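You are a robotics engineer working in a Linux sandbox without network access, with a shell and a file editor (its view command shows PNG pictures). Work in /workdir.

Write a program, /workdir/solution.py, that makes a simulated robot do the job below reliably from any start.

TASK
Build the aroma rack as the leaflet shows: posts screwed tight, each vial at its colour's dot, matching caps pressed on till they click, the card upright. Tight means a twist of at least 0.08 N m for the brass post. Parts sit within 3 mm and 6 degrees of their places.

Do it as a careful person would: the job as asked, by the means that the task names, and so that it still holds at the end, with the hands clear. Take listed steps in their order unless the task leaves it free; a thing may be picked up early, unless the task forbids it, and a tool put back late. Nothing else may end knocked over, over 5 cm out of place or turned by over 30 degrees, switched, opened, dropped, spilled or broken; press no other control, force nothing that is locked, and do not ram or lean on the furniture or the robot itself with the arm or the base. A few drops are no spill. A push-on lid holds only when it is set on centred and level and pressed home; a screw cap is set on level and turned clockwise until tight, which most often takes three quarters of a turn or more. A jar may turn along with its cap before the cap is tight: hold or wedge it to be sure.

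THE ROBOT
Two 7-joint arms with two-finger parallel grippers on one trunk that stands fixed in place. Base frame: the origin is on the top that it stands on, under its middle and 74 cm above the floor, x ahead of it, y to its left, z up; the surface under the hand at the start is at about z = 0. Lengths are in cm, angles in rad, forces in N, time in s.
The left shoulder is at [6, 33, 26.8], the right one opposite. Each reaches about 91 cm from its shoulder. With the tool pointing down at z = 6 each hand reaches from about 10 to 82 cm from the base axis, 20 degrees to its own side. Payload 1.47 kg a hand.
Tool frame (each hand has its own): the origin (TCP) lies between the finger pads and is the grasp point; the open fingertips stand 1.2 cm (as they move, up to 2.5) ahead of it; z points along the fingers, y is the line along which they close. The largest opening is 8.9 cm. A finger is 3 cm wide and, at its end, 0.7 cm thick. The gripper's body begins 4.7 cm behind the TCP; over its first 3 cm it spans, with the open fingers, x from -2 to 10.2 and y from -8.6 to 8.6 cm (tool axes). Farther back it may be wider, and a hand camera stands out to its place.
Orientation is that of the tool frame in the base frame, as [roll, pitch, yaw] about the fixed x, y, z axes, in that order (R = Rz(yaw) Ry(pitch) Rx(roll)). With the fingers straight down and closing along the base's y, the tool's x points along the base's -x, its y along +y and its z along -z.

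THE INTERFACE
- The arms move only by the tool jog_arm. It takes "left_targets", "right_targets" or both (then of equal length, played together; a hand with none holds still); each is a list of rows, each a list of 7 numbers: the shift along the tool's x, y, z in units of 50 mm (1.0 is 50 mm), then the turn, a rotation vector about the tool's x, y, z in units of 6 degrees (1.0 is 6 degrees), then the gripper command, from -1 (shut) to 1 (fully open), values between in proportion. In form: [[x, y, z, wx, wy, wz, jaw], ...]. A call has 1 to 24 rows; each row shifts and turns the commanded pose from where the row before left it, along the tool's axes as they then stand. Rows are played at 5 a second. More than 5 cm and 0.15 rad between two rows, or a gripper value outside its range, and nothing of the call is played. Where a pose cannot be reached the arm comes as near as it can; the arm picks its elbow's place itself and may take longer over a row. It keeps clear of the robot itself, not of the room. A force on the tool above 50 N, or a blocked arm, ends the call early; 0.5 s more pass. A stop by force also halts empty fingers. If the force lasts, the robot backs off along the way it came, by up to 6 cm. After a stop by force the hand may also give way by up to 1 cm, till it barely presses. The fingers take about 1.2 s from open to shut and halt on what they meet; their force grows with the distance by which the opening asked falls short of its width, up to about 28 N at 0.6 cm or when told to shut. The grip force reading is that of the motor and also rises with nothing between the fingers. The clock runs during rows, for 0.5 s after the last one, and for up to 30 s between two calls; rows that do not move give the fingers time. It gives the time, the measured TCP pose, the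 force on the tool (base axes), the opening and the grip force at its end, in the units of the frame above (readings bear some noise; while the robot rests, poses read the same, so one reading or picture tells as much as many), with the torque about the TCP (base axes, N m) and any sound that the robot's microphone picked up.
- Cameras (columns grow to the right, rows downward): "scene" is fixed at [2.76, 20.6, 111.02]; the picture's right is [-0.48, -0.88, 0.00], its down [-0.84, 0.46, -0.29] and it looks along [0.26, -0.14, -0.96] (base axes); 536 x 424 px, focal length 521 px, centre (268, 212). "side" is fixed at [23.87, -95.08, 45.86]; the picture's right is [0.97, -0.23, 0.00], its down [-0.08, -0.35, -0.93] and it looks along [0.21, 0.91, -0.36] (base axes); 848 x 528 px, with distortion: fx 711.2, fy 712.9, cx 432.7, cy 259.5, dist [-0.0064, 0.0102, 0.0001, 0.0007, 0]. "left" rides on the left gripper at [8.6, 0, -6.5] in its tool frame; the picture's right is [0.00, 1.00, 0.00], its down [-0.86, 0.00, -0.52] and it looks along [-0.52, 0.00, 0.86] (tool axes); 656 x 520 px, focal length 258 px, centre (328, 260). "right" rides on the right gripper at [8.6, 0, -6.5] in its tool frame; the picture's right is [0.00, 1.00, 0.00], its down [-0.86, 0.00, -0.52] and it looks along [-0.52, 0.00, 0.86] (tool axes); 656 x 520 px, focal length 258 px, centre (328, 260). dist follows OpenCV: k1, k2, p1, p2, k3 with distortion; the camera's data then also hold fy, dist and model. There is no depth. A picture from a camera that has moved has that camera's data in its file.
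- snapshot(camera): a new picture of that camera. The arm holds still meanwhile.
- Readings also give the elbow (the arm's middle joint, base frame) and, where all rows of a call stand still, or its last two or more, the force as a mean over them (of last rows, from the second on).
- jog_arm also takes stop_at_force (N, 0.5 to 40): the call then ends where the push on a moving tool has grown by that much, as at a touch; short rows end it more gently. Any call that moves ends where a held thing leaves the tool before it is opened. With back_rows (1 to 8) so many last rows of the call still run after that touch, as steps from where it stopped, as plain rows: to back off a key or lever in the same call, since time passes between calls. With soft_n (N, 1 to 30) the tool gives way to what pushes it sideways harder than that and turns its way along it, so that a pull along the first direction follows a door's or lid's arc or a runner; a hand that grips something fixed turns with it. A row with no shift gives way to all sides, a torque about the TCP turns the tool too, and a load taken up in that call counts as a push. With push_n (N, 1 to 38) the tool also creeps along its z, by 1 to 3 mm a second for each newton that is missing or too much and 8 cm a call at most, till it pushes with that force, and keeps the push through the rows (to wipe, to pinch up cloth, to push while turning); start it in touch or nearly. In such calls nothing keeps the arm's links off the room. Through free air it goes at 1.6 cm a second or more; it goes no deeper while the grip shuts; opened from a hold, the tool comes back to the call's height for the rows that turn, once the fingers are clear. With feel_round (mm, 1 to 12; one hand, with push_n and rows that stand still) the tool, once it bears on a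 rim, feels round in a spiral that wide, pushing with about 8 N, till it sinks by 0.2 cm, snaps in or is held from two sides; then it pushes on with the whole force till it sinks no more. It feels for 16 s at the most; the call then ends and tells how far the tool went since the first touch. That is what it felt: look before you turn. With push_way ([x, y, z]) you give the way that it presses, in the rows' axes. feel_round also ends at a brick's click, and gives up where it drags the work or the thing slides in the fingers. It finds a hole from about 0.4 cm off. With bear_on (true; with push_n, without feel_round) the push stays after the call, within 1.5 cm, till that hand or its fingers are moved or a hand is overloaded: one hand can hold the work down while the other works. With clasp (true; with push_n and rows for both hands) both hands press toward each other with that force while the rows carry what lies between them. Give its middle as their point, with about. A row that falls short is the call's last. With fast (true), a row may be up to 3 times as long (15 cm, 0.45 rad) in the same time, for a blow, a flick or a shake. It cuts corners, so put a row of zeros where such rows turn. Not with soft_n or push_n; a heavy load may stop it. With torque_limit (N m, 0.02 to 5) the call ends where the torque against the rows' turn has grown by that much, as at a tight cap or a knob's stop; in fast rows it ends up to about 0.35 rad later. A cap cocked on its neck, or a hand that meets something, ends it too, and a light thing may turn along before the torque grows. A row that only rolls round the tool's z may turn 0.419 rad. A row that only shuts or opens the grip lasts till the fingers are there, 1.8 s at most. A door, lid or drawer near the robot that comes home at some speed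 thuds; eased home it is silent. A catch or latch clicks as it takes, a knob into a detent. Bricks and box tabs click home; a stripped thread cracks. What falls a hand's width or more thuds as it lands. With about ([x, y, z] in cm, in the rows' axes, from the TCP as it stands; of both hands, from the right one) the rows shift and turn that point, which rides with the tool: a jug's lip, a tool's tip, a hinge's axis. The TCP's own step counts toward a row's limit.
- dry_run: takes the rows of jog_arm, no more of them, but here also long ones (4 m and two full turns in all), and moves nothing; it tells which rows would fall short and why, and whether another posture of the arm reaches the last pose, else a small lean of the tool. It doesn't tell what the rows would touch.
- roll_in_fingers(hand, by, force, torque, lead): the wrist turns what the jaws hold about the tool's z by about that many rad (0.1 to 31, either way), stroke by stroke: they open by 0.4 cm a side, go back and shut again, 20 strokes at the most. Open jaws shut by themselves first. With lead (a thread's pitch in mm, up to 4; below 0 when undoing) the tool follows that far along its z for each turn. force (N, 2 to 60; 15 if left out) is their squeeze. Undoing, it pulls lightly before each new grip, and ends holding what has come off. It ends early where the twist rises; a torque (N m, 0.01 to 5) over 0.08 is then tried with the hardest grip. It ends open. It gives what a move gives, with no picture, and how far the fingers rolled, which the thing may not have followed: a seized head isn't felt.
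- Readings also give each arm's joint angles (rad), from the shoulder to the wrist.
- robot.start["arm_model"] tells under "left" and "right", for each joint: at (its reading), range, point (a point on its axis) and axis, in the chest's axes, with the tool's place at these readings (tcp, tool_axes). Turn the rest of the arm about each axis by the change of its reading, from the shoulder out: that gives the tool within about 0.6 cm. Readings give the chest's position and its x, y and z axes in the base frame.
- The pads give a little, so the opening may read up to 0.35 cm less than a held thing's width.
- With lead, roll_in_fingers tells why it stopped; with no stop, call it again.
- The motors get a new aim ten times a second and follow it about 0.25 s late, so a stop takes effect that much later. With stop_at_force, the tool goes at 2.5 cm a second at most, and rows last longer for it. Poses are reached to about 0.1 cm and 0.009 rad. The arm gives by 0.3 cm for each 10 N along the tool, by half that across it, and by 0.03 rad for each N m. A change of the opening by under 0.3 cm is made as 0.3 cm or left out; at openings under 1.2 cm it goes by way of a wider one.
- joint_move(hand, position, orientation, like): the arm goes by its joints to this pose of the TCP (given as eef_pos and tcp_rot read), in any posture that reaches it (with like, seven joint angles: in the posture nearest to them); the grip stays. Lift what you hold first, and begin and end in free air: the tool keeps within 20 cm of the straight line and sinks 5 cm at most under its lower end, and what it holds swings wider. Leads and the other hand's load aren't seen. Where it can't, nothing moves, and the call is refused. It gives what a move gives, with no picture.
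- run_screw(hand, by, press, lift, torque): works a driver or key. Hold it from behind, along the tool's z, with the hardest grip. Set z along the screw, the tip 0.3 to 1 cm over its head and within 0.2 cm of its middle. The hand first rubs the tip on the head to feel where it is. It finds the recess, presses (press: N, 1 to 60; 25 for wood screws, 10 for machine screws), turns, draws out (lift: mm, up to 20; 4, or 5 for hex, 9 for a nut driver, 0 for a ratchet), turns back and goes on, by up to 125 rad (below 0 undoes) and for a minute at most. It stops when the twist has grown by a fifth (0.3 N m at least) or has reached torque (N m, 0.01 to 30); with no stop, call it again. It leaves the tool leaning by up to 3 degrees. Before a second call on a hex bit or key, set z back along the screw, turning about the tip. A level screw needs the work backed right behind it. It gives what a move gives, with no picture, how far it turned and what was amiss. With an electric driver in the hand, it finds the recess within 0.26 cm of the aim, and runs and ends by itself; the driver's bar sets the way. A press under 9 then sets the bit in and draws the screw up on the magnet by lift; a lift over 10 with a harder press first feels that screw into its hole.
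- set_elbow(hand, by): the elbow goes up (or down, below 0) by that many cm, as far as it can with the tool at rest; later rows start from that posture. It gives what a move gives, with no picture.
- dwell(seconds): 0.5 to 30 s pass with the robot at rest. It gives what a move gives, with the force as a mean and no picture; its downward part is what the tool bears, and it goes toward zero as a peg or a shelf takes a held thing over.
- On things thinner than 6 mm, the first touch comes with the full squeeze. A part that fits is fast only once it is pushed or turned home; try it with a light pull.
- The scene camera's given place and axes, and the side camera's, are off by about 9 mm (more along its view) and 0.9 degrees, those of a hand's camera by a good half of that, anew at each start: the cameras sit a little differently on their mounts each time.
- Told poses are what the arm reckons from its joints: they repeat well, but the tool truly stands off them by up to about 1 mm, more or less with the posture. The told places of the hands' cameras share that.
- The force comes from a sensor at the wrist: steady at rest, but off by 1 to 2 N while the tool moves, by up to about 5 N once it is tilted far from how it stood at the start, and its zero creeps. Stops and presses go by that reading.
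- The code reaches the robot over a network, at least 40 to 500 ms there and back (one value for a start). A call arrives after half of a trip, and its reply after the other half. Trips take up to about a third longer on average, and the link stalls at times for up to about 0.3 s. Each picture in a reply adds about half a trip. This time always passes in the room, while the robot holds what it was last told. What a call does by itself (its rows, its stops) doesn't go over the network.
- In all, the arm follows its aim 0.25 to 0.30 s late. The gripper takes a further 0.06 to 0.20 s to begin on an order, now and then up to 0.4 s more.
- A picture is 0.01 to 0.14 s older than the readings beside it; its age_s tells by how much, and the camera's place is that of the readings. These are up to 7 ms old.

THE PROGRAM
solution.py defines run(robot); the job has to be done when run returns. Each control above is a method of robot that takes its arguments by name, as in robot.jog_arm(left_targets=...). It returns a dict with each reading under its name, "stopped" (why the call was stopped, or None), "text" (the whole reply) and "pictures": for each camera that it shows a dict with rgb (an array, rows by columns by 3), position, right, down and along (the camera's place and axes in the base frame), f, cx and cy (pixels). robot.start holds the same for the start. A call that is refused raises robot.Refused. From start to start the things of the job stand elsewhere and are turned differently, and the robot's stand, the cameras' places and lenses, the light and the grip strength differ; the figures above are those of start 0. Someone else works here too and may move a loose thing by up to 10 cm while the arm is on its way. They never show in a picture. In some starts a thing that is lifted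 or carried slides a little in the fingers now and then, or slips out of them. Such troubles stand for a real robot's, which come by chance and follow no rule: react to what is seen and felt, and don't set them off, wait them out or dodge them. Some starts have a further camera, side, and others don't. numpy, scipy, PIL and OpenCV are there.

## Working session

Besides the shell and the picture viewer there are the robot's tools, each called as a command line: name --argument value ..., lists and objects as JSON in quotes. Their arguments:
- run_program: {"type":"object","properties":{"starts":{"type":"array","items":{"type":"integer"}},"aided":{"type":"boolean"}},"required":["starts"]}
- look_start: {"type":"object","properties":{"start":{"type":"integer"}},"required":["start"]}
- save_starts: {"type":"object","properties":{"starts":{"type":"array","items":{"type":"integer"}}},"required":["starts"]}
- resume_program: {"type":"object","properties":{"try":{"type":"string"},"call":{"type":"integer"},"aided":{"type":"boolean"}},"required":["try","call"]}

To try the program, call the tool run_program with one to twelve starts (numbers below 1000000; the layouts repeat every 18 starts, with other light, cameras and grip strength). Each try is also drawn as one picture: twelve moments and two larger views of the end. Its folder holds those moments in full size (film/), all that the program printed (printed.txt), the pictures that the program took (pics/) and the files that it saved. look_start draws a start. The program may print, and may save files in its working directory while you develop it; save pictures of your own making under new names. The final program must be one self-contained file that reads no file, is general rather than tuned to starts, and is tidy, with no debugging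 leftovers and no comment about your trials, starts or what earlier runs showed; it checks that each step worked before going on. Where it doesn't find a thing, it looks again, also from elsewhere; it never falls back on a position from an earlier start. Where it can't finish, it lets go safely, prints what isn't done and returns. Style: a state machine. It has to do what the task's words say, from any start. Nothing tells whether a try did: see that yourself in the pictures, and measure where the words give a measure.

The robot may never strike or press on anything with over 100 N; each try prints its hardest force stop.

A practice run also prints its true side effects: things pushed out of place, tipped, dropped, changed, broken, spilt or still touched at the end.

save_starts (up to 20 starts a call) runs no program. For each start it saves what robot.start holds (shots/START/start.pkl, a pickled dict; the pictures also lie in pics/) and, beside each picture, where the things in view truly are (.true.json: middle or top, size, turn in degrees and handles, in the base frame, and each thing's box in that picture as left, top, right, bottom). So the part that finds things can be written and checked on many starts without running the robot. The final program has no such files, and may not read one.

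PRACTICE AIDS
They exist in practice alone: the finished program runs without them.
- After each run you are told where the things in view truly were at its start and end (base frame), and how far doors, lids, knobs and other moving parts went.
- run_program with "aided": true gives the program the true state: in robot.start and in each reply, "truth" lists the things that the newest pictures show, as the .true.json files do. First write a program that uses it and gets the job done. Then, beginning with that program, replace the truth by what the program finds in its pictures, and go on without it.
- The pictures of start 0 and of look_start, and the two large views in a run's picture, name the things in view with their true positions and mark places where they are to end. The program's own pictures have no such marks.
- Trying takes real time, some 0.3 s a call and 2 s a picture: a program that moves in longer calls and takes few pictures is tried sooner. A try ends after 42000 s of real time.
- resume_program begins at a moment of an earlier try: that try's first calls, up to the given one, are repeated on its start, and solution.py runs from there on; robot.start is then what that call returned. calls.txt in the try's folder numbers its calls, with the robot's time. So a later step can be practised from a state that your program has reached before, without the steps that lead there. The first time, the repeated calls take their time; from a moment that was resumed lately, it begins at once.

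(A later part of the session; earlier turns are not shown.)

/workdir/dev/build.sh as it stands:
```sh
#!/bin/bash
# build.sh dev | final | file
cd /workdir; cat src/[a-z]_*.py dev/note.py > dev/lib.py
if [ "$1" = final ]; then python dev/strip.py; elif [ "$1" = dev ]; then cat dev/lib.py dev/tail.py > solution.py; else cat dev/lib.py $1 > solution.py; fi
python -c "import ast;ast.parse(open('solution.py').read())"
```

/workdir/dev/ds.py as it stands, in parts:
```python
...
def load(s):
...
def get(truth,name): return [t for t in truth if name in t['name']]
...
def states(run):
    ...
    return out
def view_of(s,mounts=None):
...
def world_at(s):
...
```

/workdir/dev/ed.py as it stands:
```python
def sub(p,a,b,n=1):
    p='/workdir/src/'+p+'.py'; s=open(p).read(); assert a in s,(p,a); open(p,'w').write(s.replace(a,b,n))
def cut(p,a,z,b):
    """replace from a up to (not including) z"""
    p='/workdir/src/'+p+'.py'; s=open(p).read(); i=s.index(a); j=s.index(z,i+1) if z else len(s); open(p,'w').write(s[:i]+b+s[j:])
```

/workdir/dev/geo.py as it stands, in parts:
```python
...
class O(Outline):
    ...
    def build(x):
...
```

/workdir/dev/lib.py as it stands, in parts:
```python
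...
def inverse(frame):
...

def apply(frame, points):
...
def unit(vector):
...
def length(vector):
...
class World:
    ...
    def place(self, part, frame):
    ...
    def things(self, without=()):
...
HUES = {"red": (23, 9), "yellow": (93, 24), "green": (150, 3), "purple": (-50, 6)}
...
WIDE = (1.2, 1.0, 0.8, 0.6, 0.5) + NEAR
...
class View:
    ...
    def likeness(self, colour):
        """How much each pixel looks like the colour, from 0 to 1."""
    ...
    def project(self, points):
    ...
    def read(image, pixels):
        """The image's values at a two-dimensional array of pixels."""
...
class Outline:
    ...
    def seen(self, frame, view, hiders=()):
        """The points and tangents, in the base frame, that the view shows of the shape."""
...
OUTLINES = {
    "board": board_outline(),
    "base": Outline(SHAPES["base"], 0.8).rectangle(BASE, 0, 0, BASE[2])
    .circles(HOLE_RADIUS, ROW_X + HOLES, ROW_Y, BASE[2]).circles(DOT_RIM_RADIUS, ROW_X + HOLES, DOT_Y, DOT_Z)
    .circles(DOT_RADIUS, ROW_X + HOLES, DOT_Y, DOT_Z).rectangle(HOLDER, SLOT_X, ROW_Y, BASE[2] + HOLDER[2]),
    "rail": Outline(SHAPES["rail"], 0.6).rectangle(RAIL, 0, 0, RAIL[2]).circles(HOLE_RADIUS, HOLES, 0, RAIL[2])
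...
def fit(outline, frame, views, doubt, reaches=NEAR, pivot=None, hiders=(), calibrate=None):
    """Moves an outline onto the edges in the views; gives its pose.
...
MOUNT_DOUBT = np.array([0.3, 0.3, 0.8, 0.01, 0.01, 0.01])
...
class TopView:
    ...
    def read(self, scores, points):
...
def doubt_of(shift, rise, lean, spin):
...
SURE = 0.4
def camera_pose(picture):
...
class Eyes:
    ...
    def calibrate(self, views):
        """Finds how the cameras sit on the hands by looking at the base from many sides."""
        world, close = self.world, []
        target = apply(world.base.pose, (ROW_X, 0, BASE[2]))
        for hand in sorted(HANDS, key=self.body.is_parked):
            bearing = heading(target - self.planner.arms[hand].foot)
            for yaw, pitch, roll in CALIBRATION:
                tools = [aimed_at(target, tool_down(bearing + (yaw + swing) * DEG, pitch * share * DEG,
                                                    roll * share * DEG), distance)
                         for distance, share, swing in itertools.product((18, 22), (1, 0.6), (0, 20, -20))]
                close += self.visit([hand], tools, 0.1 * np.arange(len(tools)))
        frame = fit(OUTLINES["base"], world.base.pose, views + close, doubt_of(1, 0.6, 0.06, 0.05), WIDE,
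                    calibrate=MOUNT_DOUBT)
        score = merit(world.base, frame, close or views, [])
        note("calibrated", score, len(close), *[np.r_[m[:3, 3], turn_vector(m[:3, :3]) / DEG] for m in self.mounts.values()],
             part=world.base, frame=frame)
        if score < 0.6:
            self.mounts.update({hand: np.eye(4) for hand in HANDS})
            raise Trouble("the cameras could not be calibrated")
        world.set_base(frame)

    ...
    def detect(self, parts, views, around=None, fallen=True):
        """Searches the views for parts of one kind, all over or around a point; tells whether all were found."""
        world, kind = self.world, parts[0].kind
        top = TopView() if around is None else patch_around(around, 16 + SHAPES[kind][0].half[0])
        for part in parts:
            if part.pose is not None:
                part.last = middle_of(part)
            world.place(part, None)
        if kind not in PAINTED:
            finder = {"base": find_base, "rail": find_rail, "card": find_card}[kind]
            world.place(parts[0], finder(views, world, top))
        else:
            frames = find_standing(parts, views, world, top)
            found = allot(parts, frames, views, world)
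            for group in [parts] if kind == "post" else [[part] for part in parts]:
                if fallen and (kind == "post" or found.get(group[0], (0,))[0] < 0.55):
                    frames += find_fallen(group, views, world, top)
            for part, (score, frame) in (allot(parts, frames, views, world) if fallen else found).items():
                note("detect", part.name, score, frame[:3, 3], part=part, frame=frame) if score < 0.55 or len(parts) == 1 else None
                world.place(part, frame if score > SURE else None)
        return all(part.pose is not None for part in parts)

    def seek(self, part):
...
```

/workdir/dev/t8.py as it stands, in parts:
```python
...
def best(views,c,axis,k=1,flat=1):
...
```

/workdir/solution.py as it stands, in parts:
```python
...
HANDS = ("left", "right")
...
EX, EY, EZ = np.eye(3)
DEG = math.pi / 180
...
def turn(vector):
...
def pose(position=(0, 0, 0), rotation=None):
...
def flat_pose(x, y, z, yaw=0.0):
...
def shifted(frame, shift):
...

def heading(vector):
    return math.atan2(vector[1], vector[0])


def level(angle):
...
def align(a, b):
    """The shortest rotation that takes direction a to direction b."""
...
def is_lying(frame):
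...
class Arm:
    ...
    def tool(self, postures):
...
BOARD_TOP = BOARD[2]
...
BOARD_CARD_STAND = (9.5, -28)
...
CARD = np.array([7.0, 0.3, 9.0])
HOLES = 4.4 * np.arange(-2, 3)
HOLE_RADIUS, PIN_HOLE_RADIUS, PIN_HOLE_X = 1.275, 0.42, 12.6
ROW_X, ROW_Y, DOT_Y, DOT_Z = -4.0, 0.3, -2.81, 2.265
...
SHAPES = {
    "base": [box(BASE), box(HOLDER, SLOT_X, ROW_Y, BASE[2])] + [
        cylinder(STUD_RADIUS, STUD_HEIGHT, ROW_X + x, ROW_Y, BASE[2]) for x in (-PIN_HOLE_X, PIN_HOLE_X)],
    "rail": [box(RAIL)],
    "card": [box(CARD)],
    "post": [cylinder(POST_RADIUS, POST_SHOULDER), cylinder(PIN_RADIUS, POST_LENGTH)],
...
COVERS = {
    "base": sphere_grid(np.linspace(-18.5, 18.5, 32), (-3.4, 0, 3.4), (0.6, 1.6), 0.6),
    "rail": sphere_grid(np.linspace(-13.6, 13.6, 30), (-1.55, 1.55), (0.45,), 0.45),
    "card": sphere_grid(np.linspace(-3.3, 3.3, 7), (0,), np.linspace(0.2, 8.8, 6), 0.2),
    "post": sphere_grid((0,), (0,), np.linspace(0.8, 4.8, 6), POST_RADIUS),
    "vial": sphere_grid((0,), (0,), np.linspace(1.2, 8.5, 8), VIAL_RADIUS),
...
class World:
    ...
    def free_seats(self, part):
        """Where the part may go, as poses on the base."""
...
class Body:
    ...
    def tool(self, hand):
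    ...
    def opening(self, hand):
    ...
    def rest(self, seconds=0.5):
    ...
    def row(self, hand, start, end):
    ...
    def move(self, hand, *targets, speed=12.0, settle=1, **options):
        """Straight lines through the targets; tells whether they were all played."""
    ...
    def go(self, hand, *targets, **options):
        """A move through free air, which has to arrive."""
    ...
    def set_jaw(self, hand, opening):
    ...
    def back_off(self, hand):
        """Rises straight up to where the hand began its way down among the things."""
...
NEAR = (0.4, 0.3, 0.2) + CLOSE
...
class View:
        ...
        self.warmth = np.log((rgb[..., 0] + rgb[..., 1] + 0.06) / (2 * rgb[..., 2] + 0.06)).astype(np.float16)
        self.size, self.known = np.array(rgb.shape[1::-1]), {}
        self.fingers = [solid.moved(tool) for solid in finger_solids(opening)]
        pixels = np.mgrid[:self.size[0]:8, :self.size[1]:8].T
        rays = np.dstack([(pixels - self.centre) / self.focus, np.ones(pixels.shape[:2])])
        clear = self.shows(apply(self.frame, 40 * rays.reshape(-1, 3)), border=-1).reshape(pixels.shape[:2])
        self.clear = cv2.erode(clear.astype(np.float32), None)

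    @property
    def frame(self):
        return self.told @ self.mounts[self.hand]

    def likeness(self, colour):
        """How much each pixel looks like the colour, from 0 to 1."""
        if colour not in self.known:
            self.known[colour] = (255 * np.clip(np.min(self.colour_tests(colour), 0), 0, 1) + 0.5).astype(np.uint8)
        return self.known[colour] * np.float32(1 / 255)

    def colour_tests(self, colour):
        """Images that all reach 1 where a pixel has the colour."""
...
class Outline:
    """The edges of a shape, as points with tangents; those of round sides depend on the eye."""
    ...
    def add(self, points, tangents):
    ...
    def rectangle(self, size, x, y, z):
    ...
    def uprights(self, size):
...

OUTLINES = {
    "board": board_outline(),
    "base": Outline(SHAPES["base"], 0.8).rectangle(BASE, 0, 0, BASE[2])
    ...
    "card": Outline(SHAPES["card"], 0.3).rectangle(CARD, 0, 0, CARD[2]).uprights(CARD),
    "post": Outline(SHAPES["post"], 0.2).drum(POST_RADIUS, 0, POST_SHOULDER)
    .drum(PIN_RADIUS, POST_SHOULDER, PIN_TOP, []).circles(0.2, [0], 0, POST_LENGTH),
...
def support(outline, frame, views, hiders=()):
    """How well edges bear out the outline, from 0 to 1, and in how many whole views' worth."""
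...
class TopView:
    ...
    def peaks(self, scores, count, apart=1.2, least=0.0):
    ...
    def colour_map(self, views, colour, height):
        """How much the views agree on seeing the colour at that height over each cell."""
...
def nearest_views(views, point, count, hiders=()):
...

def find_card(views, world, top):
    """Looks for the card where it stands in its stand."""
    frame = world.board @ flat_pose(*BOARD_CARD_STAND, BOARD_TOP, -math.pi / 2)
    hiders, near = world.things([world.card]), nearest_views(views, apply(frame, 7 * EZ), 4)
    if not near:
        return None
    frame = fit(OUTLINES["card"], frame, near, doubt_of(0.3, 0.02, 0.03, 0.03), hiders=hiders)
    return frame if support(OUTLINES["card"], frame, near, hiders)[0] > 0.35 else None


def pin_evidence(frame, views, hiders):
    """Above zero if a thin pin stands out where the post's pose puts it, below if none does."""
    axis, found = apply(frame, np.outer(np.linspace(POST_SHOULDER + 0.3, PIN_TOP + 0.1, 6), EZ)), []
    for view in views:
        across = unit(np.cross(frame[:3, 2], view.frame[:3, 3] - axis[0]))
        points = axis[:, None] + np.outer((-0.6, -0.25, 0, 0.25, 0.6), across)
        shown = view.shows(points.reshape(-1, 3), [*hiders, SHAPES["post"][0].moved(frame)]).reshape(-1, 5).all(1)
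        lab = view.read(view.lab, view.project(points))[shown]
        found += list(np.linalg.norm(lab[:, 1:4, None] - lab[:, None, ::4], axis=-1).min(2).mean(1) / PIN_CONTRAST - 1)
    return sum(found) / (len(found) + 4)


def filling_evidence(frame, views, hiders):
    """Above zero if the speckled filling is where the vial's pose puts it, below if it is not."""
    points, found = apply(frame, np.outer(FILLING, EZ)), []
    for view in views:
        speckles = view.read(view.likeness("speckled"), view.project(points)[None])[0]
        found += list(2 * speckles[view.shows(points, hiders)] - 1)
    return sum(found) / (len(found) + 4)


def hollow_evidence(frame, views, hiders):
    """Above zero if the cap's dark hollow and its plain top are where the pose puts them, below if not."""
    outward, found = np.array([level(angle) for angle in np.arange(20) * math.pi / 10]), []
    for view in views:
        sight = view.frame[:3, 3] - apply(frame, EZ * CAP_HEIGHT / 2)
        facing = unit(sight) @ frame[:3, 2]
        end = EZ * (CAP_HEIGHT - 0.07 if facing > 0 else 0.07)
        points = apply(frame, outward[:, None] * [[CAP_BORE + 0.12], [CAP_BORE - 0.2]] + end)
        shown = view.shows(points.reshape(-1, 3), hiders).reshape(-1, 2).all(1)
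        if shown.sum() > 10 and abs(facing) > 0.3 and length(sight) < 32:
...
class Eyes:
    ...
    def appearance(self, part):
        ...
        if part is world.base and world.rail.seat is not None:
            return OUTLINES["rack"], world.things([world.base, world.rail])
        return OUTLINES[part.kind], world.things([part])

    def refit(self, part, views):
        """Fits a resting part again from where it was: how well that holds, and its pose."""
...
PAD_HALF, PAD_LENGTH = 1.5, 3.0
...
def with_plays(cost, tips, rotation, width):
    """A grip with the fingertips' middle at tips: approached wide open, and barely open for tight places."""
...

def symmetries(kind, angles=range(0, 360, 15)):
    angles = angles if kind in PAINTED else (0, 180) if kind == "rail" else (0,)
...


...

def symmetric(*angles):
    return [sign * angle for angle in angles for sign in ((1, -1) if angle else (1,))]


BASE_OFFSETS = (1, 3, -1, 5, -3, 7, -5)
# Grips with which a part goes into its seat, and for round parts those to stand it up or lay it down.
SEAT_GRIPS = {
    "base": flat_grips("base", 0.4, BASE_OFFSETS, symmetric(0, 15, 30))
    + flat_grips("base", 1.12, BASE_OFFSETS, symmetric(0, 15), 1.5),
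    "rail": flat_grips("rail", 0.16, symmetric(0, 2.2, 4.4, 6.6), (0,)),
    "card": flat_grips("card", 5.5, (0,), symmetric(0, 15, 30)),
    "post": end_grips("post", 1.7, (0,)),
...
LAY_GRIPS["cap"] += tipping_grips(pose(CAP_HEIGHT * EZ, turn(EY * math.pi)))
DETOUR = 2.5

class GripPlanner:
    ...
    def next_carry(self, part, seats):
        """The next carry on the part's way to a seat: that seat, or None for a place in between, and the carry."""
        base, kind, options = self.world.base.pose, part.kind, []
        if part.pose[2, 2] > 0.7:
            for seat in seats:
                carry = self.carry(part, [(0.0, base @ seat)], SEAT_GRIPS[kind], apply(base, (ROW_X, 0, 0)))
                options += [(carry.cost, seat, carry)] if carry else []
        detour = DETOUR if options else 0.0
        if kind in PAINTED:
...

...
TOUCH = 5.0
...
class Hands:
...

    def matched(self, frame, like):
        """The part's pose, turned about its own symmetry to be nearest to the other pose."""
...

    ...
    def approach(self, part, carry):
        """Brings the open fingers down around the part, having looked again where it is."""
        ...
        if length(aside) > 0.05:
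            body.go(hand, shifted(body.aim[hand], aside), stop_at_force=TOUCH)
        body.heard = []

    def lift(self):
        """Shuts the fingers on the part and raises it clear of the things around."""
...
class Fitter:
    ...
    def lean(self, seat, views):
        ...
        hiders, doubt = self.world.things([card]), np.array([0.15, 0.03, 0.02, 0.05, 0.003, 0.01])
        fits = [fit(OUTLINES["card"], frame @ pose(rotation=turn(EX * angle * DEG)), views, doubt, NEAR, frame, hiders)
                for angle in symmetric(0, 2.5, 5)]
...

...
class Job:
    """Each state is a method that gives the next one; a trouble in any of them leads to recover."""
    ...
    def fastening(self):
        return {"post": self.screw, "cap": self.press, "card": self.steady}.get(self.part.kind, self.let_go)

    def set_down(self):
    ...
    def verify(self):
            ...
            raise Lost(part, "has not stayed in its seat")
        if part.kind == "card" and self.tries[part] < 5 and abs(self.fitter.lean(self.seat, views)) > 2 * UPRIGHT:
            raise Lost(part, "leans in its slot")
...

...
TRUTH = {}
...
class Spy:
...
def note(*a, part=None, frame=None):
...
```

```bash
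cd /workdir/dev; cat > /tmp/e5.py <<'EOF'
from ed import *
sub('h_eyes','''        frame = fit(OUTLINES["base"], world.base.pose, views + close, doubt_of(1, 0.6, 0.06, 0.05), WIDE,
                    calibrate=MOUNT_DOUBT)
''','''        frame, doubt = world.base.pose, doubt_of(1, 0.6, 0.06, 0.05)
        for _ in range(3):
            frame = fit(OUTLINES["base"], frame, views + close, doubt, WIDE, calibrate=MOUNT_DOUBT)
''')
sub('h_eyes','''                world.place(part, frame if score > SURE else None)
''','''                world.place(part, frame if score > SURE else None)
                part.doubted = score < 0.55
''')
EOF
PYTHONPATH=. python /tmp/e5.py; ./build.sh dev; cat > t51.py <<'EOF'
from ds import *
ims=[]
for run in sys.argv[1:]:
    S=states(run); best={1:None,-1:None}
    for n,st in S.items():
        f=st['poses']['card']
        if f is None or st['load']: continue
        told=camera_pose(st['pic'])@st['mounts'][st['hand']]; e=apply(inverse(f),told[:3,3])-(0,0,4.5); s=1 if e[1]>0 else -1
        px=apply(inverse(told),apply(f,(0,0,4.5))); 
        if px[2]<0 or abs(px[0]/px[2])>1.0 or abs(px[1]/px[2])>0.6 or px[1]/px[2]>0.3: continue
        q=abs(unit(e)[1])/length(e)**1
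        if best[s] is None or q>best[s][0]: best[s]=(q,n)
    for s,b in best.items():
        if b is None: continue
        st=S[b[1]]; v=view_of(st); f=st['poses']['card']; print(run,s,b)
        xs,zs=np.meshgrid(np.linspace(4,-4,240)*s,np.linspace(9.5,-0.5,300))
        P=apply(f,np.stack([xs,0*xs+0.15*s,zs],-1)); ims.append(cv2.remap(np.ascontiguousarray(v.raw[:,:,::-1]),v.project(P).astype(np.float32),None,cv2.INTER_CUBIC))
cv2.imwrite('/workdir/v/a.png',np.hstack(ims))
EOF
python t51.py 030_start396 030_start399 030_start405
```

```text
030_start396 1 (np.float64(0.0687870456127148), 150)
030_start396 -1 (np.float64(0.03324715731524679), 135)
030_start399 1 (np.float64(0.0019694810543152822), 144)
030_start399 -1 (np.float64(0.02983544267474572), 125)
030_start405 1 (np.float64(0.023127425111131413), 141)
030_start405 -1 (np.float64(0.032895198178754186), 145)
```

View /workdir/v/a.png

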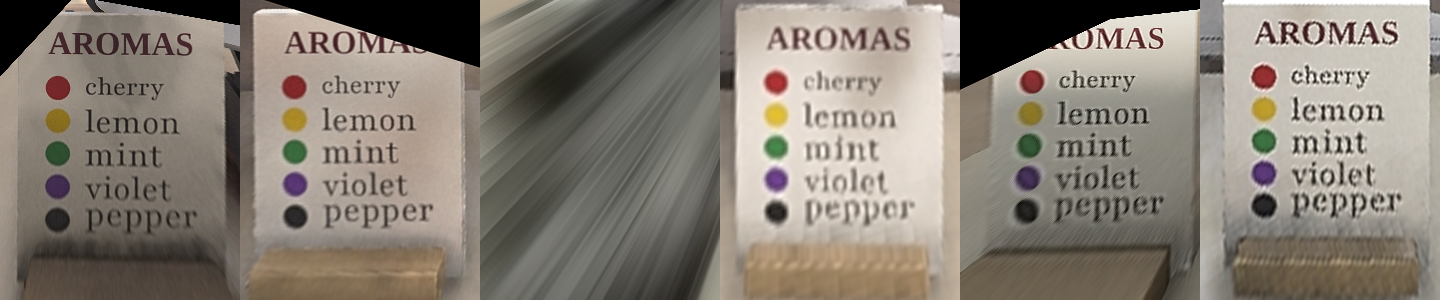

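```bash
cd /workdir; grep -a "PLAN card" runs/030_*/log.txt | cut -c1-110; sed -n '1,2p;523,530p' runs/030_start396/calls.txt | cut -c1-150; ls runs/030_start396; python - <<'EOF'
import pickle
s=pickle.load(open('/workdir/data/3.world','rb'))[1]; print([k for k in s])
EOF
```

```text
runs/030_start396/log.txt:[540 1066s p162] PLAN card seat right 1.21 0.00 0.30 6.00 
runs/030_start397/log.txt:[595 1196s p173] PLAN card seat right 0.88 0.00 0.31 6.00 
runs/030_start399/log.txt:[504 1065s p142] PLAN card seat right 0.59 0.00 0.30 6.00 
runs/030_start400/log.txt:[520 1077s p150] PLAN card seat right 0.85 0.00 0.28 6.00 
runs/030_start403/log.txt:[584 1304s p171] PLAN card seat right 0.84 0.00 0.27 6.00 
runs/030_start405/log.txt:[578 1146s p164] PLAN card seat right 0.58 0.00 0.28 6.00 
runs/030_start407/log.txt:[577 1102s p168] PLAN card seat right 0.59 0.00 0.29 6.00 
runs/030_start409/log.txt:[547 1146s p154] PLAN card seat right 1.14 0.00 0.27 6.00 
runs/030_start411/log.txt:[468 982s p138] PLAN card seat right 0.94 0.00 0.28 6.00 
runs/030_start413/log.txt:[579 1100s p166] PLAN card seat right 0.64 0.00 0.29 6.00 
1 1.1 s joint_move
2 5.1 s joint_move
523 1041.9 s snapshot
524 1043.5 s jog_arm
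525 1044.9 s jog_arm
526 1045.0 s snapshot
527 1048.8 s joint_move
528 1049.9 s dwell
529 1050.0 s snapshot
530 1052.1 s jog_arm
calls.txt
film
film.png
log.txt
pics
printed.txt
solution.py
state.pkl
['stopped', 'text', 't', 'left_eef_pos', 'left_tcp_rot', 'left_contact_force', 'left_ft_torque', 'left_gripper_width', 'left_grip_force', 'left_joint angles', 'left_elbow', 'right_eef_pos', 'right_tcp_rot', 'right_contact_force', 'right_ft_torque', 'right_gripper_width', 'right_grip_force', 'right_joint angles', 'right_elbow', 'chest position', 'chest axes', 'truth', 'arm_model']
```

```bash
cd /workdir/dev; cat > t52.py <<'EOF'
from ds import *
out=[]
for run in ('030_start396','030_start399','030_start405','030_start407','030_start411'):
    S=states(run)
    for n,st in S.items():
        f=st['poses']['card']
        if f is None or st['load'] or n<25: continue
        told=camera_pose(st['pic'])@st['mounts'][st['hand']]; e=apply(inverse(f),told[:3,3])-(0,0,4.5); s=1 if e[1]>0 else -1
        if abs(unit(e)[1])<0.5 or length(e)>26: continue
        v=view_of(st); w,pl=world_at(st); h=w.things([w.card])
        if len(OUTLINES['card'].seen(f,v,h)[0])<0.5*len(OUTLINES['card'].points): continue
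        f=fit(OUTLINES['card'],f,[v],doubt_of(.2,.1,.02,.02),hiders=h)
        xs,zs=np.meshgrid(np.arange(1,3.2,.02),np.arange(1.5,7.6,.02)); P=apply(f,np.stack([xs*s,0*xs+0.15*s,zs],-1)); r=[]
        for c in HUES:
            L=v.read(v.likeness(c),v.project(P))>0.5; L&=np.abs(zs-(6.75-1.09*list(HUES).index(c)))<0.65
            r+=[xs[L].mean(),zs[L].mean(),np.sqrt(L.sum()*4e-4/np.pi)] if L.sum()>200 else [np.nan]*3
        out.append(r)
print(len(out)); print(np.nanmedian(out,0).reshape(4,3)); print(np.nanstd(out,0).reshape(4,3))
EOF
python t52.py; grep -ah "confirm card" ../runs/030_*/log.txt | cut -d' ' -f6 | sort | tr '\n' ' '
```

```text
4
[[2.13 6.56 0.42]
 [2.13 5.45 0.37]
 [2.13 4.36 0.36]
 [2.13 3.26 0.35]]
[[0.   0.09 0.02]
 [0.01 0.09 0.05]
 [0.01 0.09 0.05]
 [0.01 0.09 0.05]]
0.41 0.43 0.65 0.68 0.69 0.69 0.70 0.70 0.70 0.70 0.70 0.70 0.71 0.71 0.73 0.73 0.74 0.75 0.75 0.77 
```

```bash
cd /workdir/dev; cp -r ../src /workdir/data/src_030; cat > /tmp/e6.py <<'EOF'
from ed import *
sub('c_world','''HOLES = 4.4''','''# The card's coloured dots, which both of its faces bear, and their radius.
CARD_DOTS, CARD_DOT_RADIUS = np.array([(2.13, CARD[1] / 2, 6.6 - 1.1 * row) for row in range(5)]), 0.4
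HOLES = 4.4''')
sub('f_see','''OUTLINES = {
''','''def dotted_card_outline():
    outline = Outline(SHAPES["card"], 0.3).rectangle(CARD, 0, 0, CARD[2]).uprights(CARD)
    outward = np.array([turn(EY * angle * DEG) @ EX for angle in range(0, 360, 36)])
    for dot, face in itertools.product(CARD_DOTS, (1, -1)):
        outline.add(dot * (face, face, 1) + CARD_DOT_RADIUS * outward, np.cross(EY, outward))
    return outline


OUTLINES = {
''')
sub('f_see','''    "post": Outline(''','''    "dotted card": dotted_card_outline(),
    "post": Outline(''')
cut('g_find','''def find_card(''','''def pin_evidence''','''def find_card(views, world, top):
    """Looks for the card upright in its stand or its slot, and else wherever it may have fallen."""
    hiders, found = world.things([world.card]), [(0.35, None)]
    stand = world.board @ flat_pose(*BOARD_CARD_STAND, BOARD_TOP, -math.pi / 2)
    for frame in (stand, world.base.pose @ world.free_seats(world.card)[0]):
        near = nearest_views(views, apply(frame, 7 * EZ), 4)
        if near:
            frame = fit(OUTLINES["card"], frame, near, doubt_of(0.3, 0.02, 0.03, 0.03), hiders=hiders)
            score, amount = support(OUTLINES["card"], frame, near, hiders)
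            found.append((score * min(1, amount / 0.3), frame))
    if max(score for score, _ in found) < 0.55:
        found += find_fallen_card(views, world, top)
    return max(found, key=lambda entry: entry[0])[1]


def dot_rows(view, top):
    """Poses, as (score, pose), at which a level card would show its row of dots where the view has one."""
    yaws, rows = np.arange(0, 360, 4) * DEG, []
    steps = np.multiply.outer(CARD_DOTS[:, 2] - CARD_DOTS[2, 2], [level(yaw) for yaw in yaws])
    for height in (0.3, 1.4, 3.4, 6.0, 9.0, 12.5):
        maps = [cv2.blur(top.colour_map([view], colour, height), (3, 3)) for colour in HUES]
        middles = top.peaks(maps[2], 8, 0.5, 0.1)
        if len(middles):
            scores = np.mean([np.sqrt(top.read(image, middles[:, None] + step)) for image, step in zip(maps, steps)], 0)
            middle, yaw = np.unravel_index(scores.argmax(), scores.shape)
            rotation = np.column_stack([np.cross(EZ, level(yaws[yaw])), EZ, level(yaws[yaw])])
            rows.append((scores.max(), pose(middles[middle] + height * EZ, rotation) @ pose(-CARD_DOTS[2])))
    return [row for row in rows if row[0] > 0.62]


def find_fallen_card(views, world, top):
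    """Poses, as (score, pose), of a card that lies or leans; its y points up."""
    outline, hiders, found = OUTLINES["dotted card"], world.things([world.card]), []
    rows = [(score, frame, view) for view in views for score, frame in dot_rows(view, top)]
    for _, start, view in sorted(rows, key=lambda row: -row[0])[:4]:
        pivot, near = start @ pose(CARD_DOTS[2]), nearest_views(views, apply(start, CARD_DOTS[2]), 4) or [view]
        for pitch, roll in itertools.product(symmetric(0, 15, 35), symmetric(0, 20)):
            frame = pivot @ pose(-CARD_DOTS[2] * 0, turn(np.array([pitch, 0, roll]) * DEG)) @ pose(-CARD_DOTS[2])
            frame = fit(outline, frame, [view], doubt_of(1.0, 1.5, 0.15, 0.1), WIDE[2:], pose(pivot[:3, 3]), hiders)
            frame = fit(outline, frame, near, doubt_of(0.5, 0.5, 0.05, 0.03), NEAR, pose(pivot[:3, 3]), hiders)
            score, amount = support(outline, frame, near, hiders)
            found.append((score * min(1, amount / 0.35), frame))
    return [(score, laid_flat(frame, world)) for score, frame in found if score > 0.45]


def laid_flat(frame, world):
    """The pose of a fallen card, with the fit's small errors taken out where it lies flat on something."""
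    under = apply(frame, COVERS["card"][:, :3] - CARD[1] / 2 * EY)
    floor = world.floor(under).max()
    if np.abs(under[:, 2] - floor).max() > 0.25:
        return frame
    return pose((*frame[:2, 3], floor + CARD[1] / 2), align(frame[:3, 1], EZ) @ frame[:3, :3])


''')
sub('g_find','''pose(-CARD_DOTS[2] * 0, turn(''','''pose(rotation=turn(''')
sub('i_grip','''def symmetric(*angles):
    return [sign * angle for angle in angles for sign in ((1, -1) if angle else (1,))]


''','')
sub('a_head','''def heading(''','''def symmetric(*angles):
    return [sign * angle for angle in angles for sign in ((1, -1) if angle else (1,))]


def heading(''')
sub('i_grip','''def symmetries(''','''def edge_grips(pitches):
    """Grips on the side edges of a card that lies with its y up; they lean so as to serve once it is upright too."""
    grips = []
    for (rank, pitch), height, sense in itertools.product(enumerate(pitches), (6.5, 4.5), (1, -1)):
        forward = -EY * math.cos(pitch * DEG) - EZ * math.sin(pitch * DEG)
        tips = height * EZ + (PAD_HALF * math.sin(pitch * DEG) - 0.04) * EY
        rotation = np.column_stack([np.cross(sense * EX, forward), sense * EX, forward])
        grips += with_plays(0.4 * rank + 0.1 * (6.5 - height), tips, rotation, CARD[0])
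    return grips


def symmetries(''')
sub('i_grip','''DETOUR = 2.5''','''EDGE_GRIPS = edge_grips((30, 18, 45))
DETOUR = 2.5''')
sub('i_grip','''        if part.pose[2, 2] > 0.7:
            for seat in seats:
                carry = self.carry(part, [(0.0, base @ seat)], SEAT_GRIPS[kind], apply(base, (ROW_X, 0, 0)))
                options += [(carry.cost, seat, carry)] if carry else []
''','''        if kind == "card" and is_lying(part.pose):
            seats, grips = [seats[0], seats[0] @ flat_pose(0, 0, 0, math.pi)], EDGE_GRIPS
        else:
            grips = SEAT_GRIPS[kind] if part.pose[2, 2] > 0.7 else []
        for seat in seats:
            carry = self.carry(part, [(0.0, base @ seat)], grips, apply(base, (ROW_X, 0, 0)))
            options += [(carry.cost, seat, carry)] if carry else []
''')
sub('h_eyes','''            return OUTLINES["rack"], world.things([world.base, world.rail])
''','''            return OUTLINES["rack"], world.things([world.base, world.rail])
        if part is world.card and is_lying(part.pose):
            return OUTLINES["dotted card"], world.things([part])
''')
sub('j_hands','''            body.go(hand, shifted(body.aim[hand], aside), stop_at_force=TOUCH)
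''','''            body.go(hand, shifted(body.aim[hand], aside), stop_at_force=TOUCH)
        if self.is_by_edges:
            body.move(hand, shifted(body.aim[hand], -0.15 * EZ), speed=1, stop_at_force=TOUCH)
''')
sub('j_hands','''    def matched(''','''    @property
    def is_by_edges(self):
        return self.part.kind == "card" and self.carry.grip.width == CARD[0]

    def matched(''')
sub('z_job','''        return {"post": self.screw, "cap": self.press, "card": self.steady}.get(self.part.kind, self.let_go)
''','''        states = {"post": self.screw, "cap": self.press, "card": self.steady}
        return self.let_go if self.hands.is_by_edges else states.get(self.part.kind, self.let_go)
''')
sub('z_job','''self.tries[part] < 5 and''','''self.tries[part] < 12 and''')
EOF
PYTHONPATH=. python /tmp/e6.py; ./build.sh dev
cat > mkres.py <<'EOF'
# mkres.py TAIL RUN... : builds solution.py with the states before the card step embedded
from ds import *
import base64,re,subprocess,zlib
start=pickle.load(open('/workdir/data/3.world','rb'))[1]; emb={'start':{k:start[k] for k in ('arm_model','chest position')},'states':[]}
for run in sys.argv[2:]:
    m=re.search(r'\[(\d+) (\d+)s p(\d+)\] PLAN card',open(f'/workdir/runs/{run}/log.txt').read()); n,t,p=map(int,m.groups())
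    S=states(run); st=S[p]; tfc={s['hand']:s['tfc'] for s in S.values()}
    seats=dict(st['seats']); seats['black cap']=seats['black cap'] if seats['black cap'] is not None else None
    nxt=S[p+1]
    emb['states'].append(dict(t=t,mounts=st['mounts'],tfc=tfc,board=nxt['board'],poses=nxt['poses'],seats=nxt['seats'],q=st['q']))
    print(run,n)
open('/workdir/dev/_tail.py','w').write("\nimport base64,zlib\nEMB=pickle.loads(zlib.decompress(base64.b64decode(%r)))\n"%base64.b64encode(zlib.compress(pickle.dumps(emb)))+open(sys.argv[1]).read())
subprocess.run(['/workdir/dev/build.sh','dev/_tail.py'])
EOF
cat > p11.py <<'EOF'

def restore(robot):
    r = robot.dwell(seconds=0.5)
    st = min(EMB['states'], key=lambda s: sum(length(s['q'][h] - r[h + '_joint angles']) for h in HANDS))
    start = dict(r); start.update(EMB['start']); start['pictures'] = {h: robot.snapshot(camera=h)['pictures'][h] for h in HANDS}
    spy = Spy(robot); spy.start = start
    job = Job(spy); TRUTH['eyes'] = job.eyes; w = job.world
    job.eyes.mounts.update(st['mounts']); job.eyes.tool_from_camera = st['tfc']; w.board = st['board']
    for p in w.parts:
        p.pose, p.seat = st['poses'][p.name], st['seats'][p.name]; p.done = p is not w.card
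    w.dots = [v.colour for v in sorted(w.vials, key=lambda v: v.seat[0, 3])]
    for h in HANDS: job.body.jaw[h] = job.body.opening(h)
    return job

def run(robot):
    job = restore(robot)
    w, body, hands, eyes, part = job.world, job.body, job.hands, job.eyes, job.world.card
    rng = np.random.default_rng(SEED + int(abs(w.board[0, 3]) * 1000))
    seat, carry = hands.grips.next_carry(part, w.free_seats(part))
    hands.approach(part, carry); hand = carry.hand
    body.set_jaw(hand, 0.0)
    if MODE == 'lift':
        h = rng.uniform(2.0, 5.0); mode = f'lift {h:.1f}'
        body.go(hand, shifted(body.aim[hand], h * EZ + (*rng.normal(0, 0.2, 2), 0)), speed=5)
        body.jaw[hand] = 1.5
        body.move(hand, shifted(body.aim[hand], 3.5 * EZ), speed=8, settle=3)
    else:
        body.back_off(hand)
        way = (carry.place.tool - body.aim[hand])[:3, 3] * (1, 1, 0); share = rng.uniform(0.2, 0.8)
        up = max(0, carry.place.tool[2, 3] + carry.place.rise - body.aim[hand][2, 3]) * share + rng.uniform(1, 4); mode = f'move {share:.1f} z {body.aim[hand][2, 3] + up:.0f}'
        turned = pose(body.aim[hand][:3, 3] + up * EZ + way * share, turn(EZ * rng.uniform(-0.8, 0.8)) @ body.aim[hand][:3, :3])
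        body.move(hand, shifted(body.aim[hand], up * EZ), turned)
        body.jaw[hand] = 1.5
        body.move(hand, shifted(body.aim[hand], 5 * unit(way) + 2 * EZ), speed=12, settle=2)
    part.last, part.pose = apply(body.tool(hand), (0, 0, 0)), None
    body.rest(2.0)
    note('DROP', mode, part.last, [t for t in robot.snapshot(camera='scene').get('truth', []) if 'card' in t['name']])
    job.survey = job.choose
    job.run(); note('END')
EOF
(echo "SEED, MODE = 1, 'lift'"; cat p11.py) > _p.py; python mkres.py _p.py 030_start396 030_start399 030_start403 030_start411
```

```text
030_start396 540
030_start399 504
030_start403 584
030_start411 468
```

```bash
cd /workdir; ls; ls src dev | head -150; wc -l src/*.py; cat dev/p11.py; cat dev/mkres.py
```

```text
data
dev
pics
runs
shots
solution.py
src
start0
v
dev:
__pycache__
_p.py
_tail.py
build.sh
crops.py
ds.py
ed.py
end.py
geo.py
grips.py
last.py
lib.py
log.sh
mk.py
mkres.py
note.py
p10.py
p11.py
p2.py
p3.py
p4.py
p5.py
p6.py
p7.py
p8.py
p9.py
probe.py
slides.py
sol_021.py
strip.py
t1.py
t10.py
t11.py
t12.py
t13.py
t14.py
t15.py
t16.py
t17.py
t18.py
t19.py
t2.py
t20.py
t21.py
t22.py
t23.py
t24.py
t25.py
t26.py
t27.py
t28.py
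t29.py
t3.py
t30.py
t31.py
t32.py
t33.py
t34.py
t35.py
t36.py
t37.py
t38.py
t39.py
t4.py
t40.py
t41.py
t42.py
t43.py
t44.py
t45.py
t46.py
t47.py
t48.py
t49.py
t5.py
t50.py
t51.py
t52.py
t6.py
t7.py
t8.py
t9.py
tail.py
tr.py
tro.sh
viz.py

src:
a_head.py
b_arm.py
c_world.py
d_plan.py
e_body.py
f_see.py
g_find.py
h_eyes.py
i_grip.py
j_hands.py
k_fit.py
z_job.py
   126 src/a_head.py
   127 src/b_arm.py
   232 src/c_world.py
   181 src/d_plan.py
   141 src/e_body.py
   250 src/f_see.py
   466 src/g_find.py
   213 src/h_eyes.py
   324 src/i_grip.py
   215 src/j_hands.py
   147 src/k_fit.py
   230 src/z_job.py
  2652 total

def restore(robot):
    r = robot.dwell(seconds=0.5)
    st = min(EMB['states'], key=lambda s: sum(length(s['q'][h] - r[h + '_joint angles']) for h in HANDS))
    start = dict(r); start.update(EMB['start']); start['pictures'] = {h: robot.snapshot(camera=h)['pictures'][h] for h in HANDS}
    spy = Spy(robot); spy.start = start
    job = Job(spy); TRUTH['eyes'] = job.eyes; w = job.world
    job.eyes.mounts.update(st['mounts']); job.eyes.tool_from_camera = st['tfc']; w.board = st['board']
    for p in w.parts:
        p.pose, p.seat = st['poses'][p.name], st['seats'][p.name]; p.done = p is not w.card
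    w.dots = [v.colour for v in sorted(w.vials, key=lambda v: v.seat[0, 3])]
    for h in HANDS: job.body.jaw[h] = job.body.opening(h)
    return job

def run(robot):
    job = restore(robot)
    w, body, hands, eyes, part = job.world, job.body, job.hands, job.eyes, job.world.card
    rng = np.random.default_rng(SEED + int(abs(w.board[0, 3]) * 1000))
    seat, carry = hands.grips.next_carry(part, w.free_seats(part))
    hands.approach(part, carry); hand = carry.hand
    body.set_jaw(hand, 0.0)
    if MODE == 'lift':
        h = rng.uniform(2.0, 5.0); mode = f'lift {h:.1f}'
        body.go(hand, shifted(body.aim[hand], h * EZ + (*rng.normal(0, 0.2, 2), 0)), speed=5)
        body.jaw[hand] = 1.5
        body.move(hand, shifted(body.aim[hand], 3.5 * EZ), speed=8, settle=3)
    else:
        body.back_off(hand)
        way = (carry.place.tool - body.aim[hand])[:3, 3] * (1, 1, 0); share = rng.uniform(0.2, 0.8)
        up = max(0, carry.place.tool[2, 3] + carry.place.rise - body.aim[hand][2, 3]) * share + rng.uniform(1, 4); mode = f'move {share:.1f} z {body.aim[hand][2, 3] + up:.0f}'
        turned = pose(body.aim[hand][:3, 3] + up * EZ + way * share, turn(EZ * rng.uniform(-0.8, 0.8)) @ body.aim[hand][:3, :3])
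        body.move(hand, shifted(body.aim[hand], up * EZ), turned)
        body.jaw[hand] = 1.5
        body.move(hand, shifted(body.aim[hand], 5 * unit(way) + 2 * EZ), speed=12, settle=2)
    part.last, part.pose = apply(body.tool(hand), (0, 0, 0)), None
    body.rest(2.0)
    note('DROP', mode, part.last, [t for t in robot.snapshot(camera='scene').get('truth', []) if 'card' in t['name']])
    job.survey = job.choose
    job.run(); note('END')
# mkres.py TAIL RUN... : builds solution.py with the states before the card step embedded
from ds import *
import base64,re,subprocess,zlib
start=pickle.load(open('/workdir/data/3.world','rb'))[1]; emb={'start':{k:start[k] for k in ('arm_model','chest position')},'states':[]}
for run in sys.argv[2:]:
    m=re.search(r'\[(\d+) (\d+)s p(\d+)\] PLAN card',open(f'/workdir/runs/{run}/log.txt').read()); n,t,p=map(int,m.groups())
    S=states(run); st=S[p]; tfc={s['hand']:s['tfc'] for s in S.values()}
    seats=dict(st['seats']); seats['black cap']=seats['black cap'] if seats['black cap'] is not None else None
    nxt=S[p+1]
    emb['states'].append(dict(t=t,mounts=st['mounts'],tfc=tfc,board=nxt['board'],poses=nxt['poses'],seats=nxt['seats'],q=st['q']))
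    print(run,n)
open('/workdir/dev/_tail.py','w').write("\nimport base64,zlib\nEMB=pickle.loads(zlib.decompress(base64.b64decode(%r)))\n"%base64.b64encode(zlib.compress(pickle.dumps(emb)))+open(sys.argv[1]).read())
subprocess.run(['/workdir/dev/build.sh','dev/_tail.py'])
```

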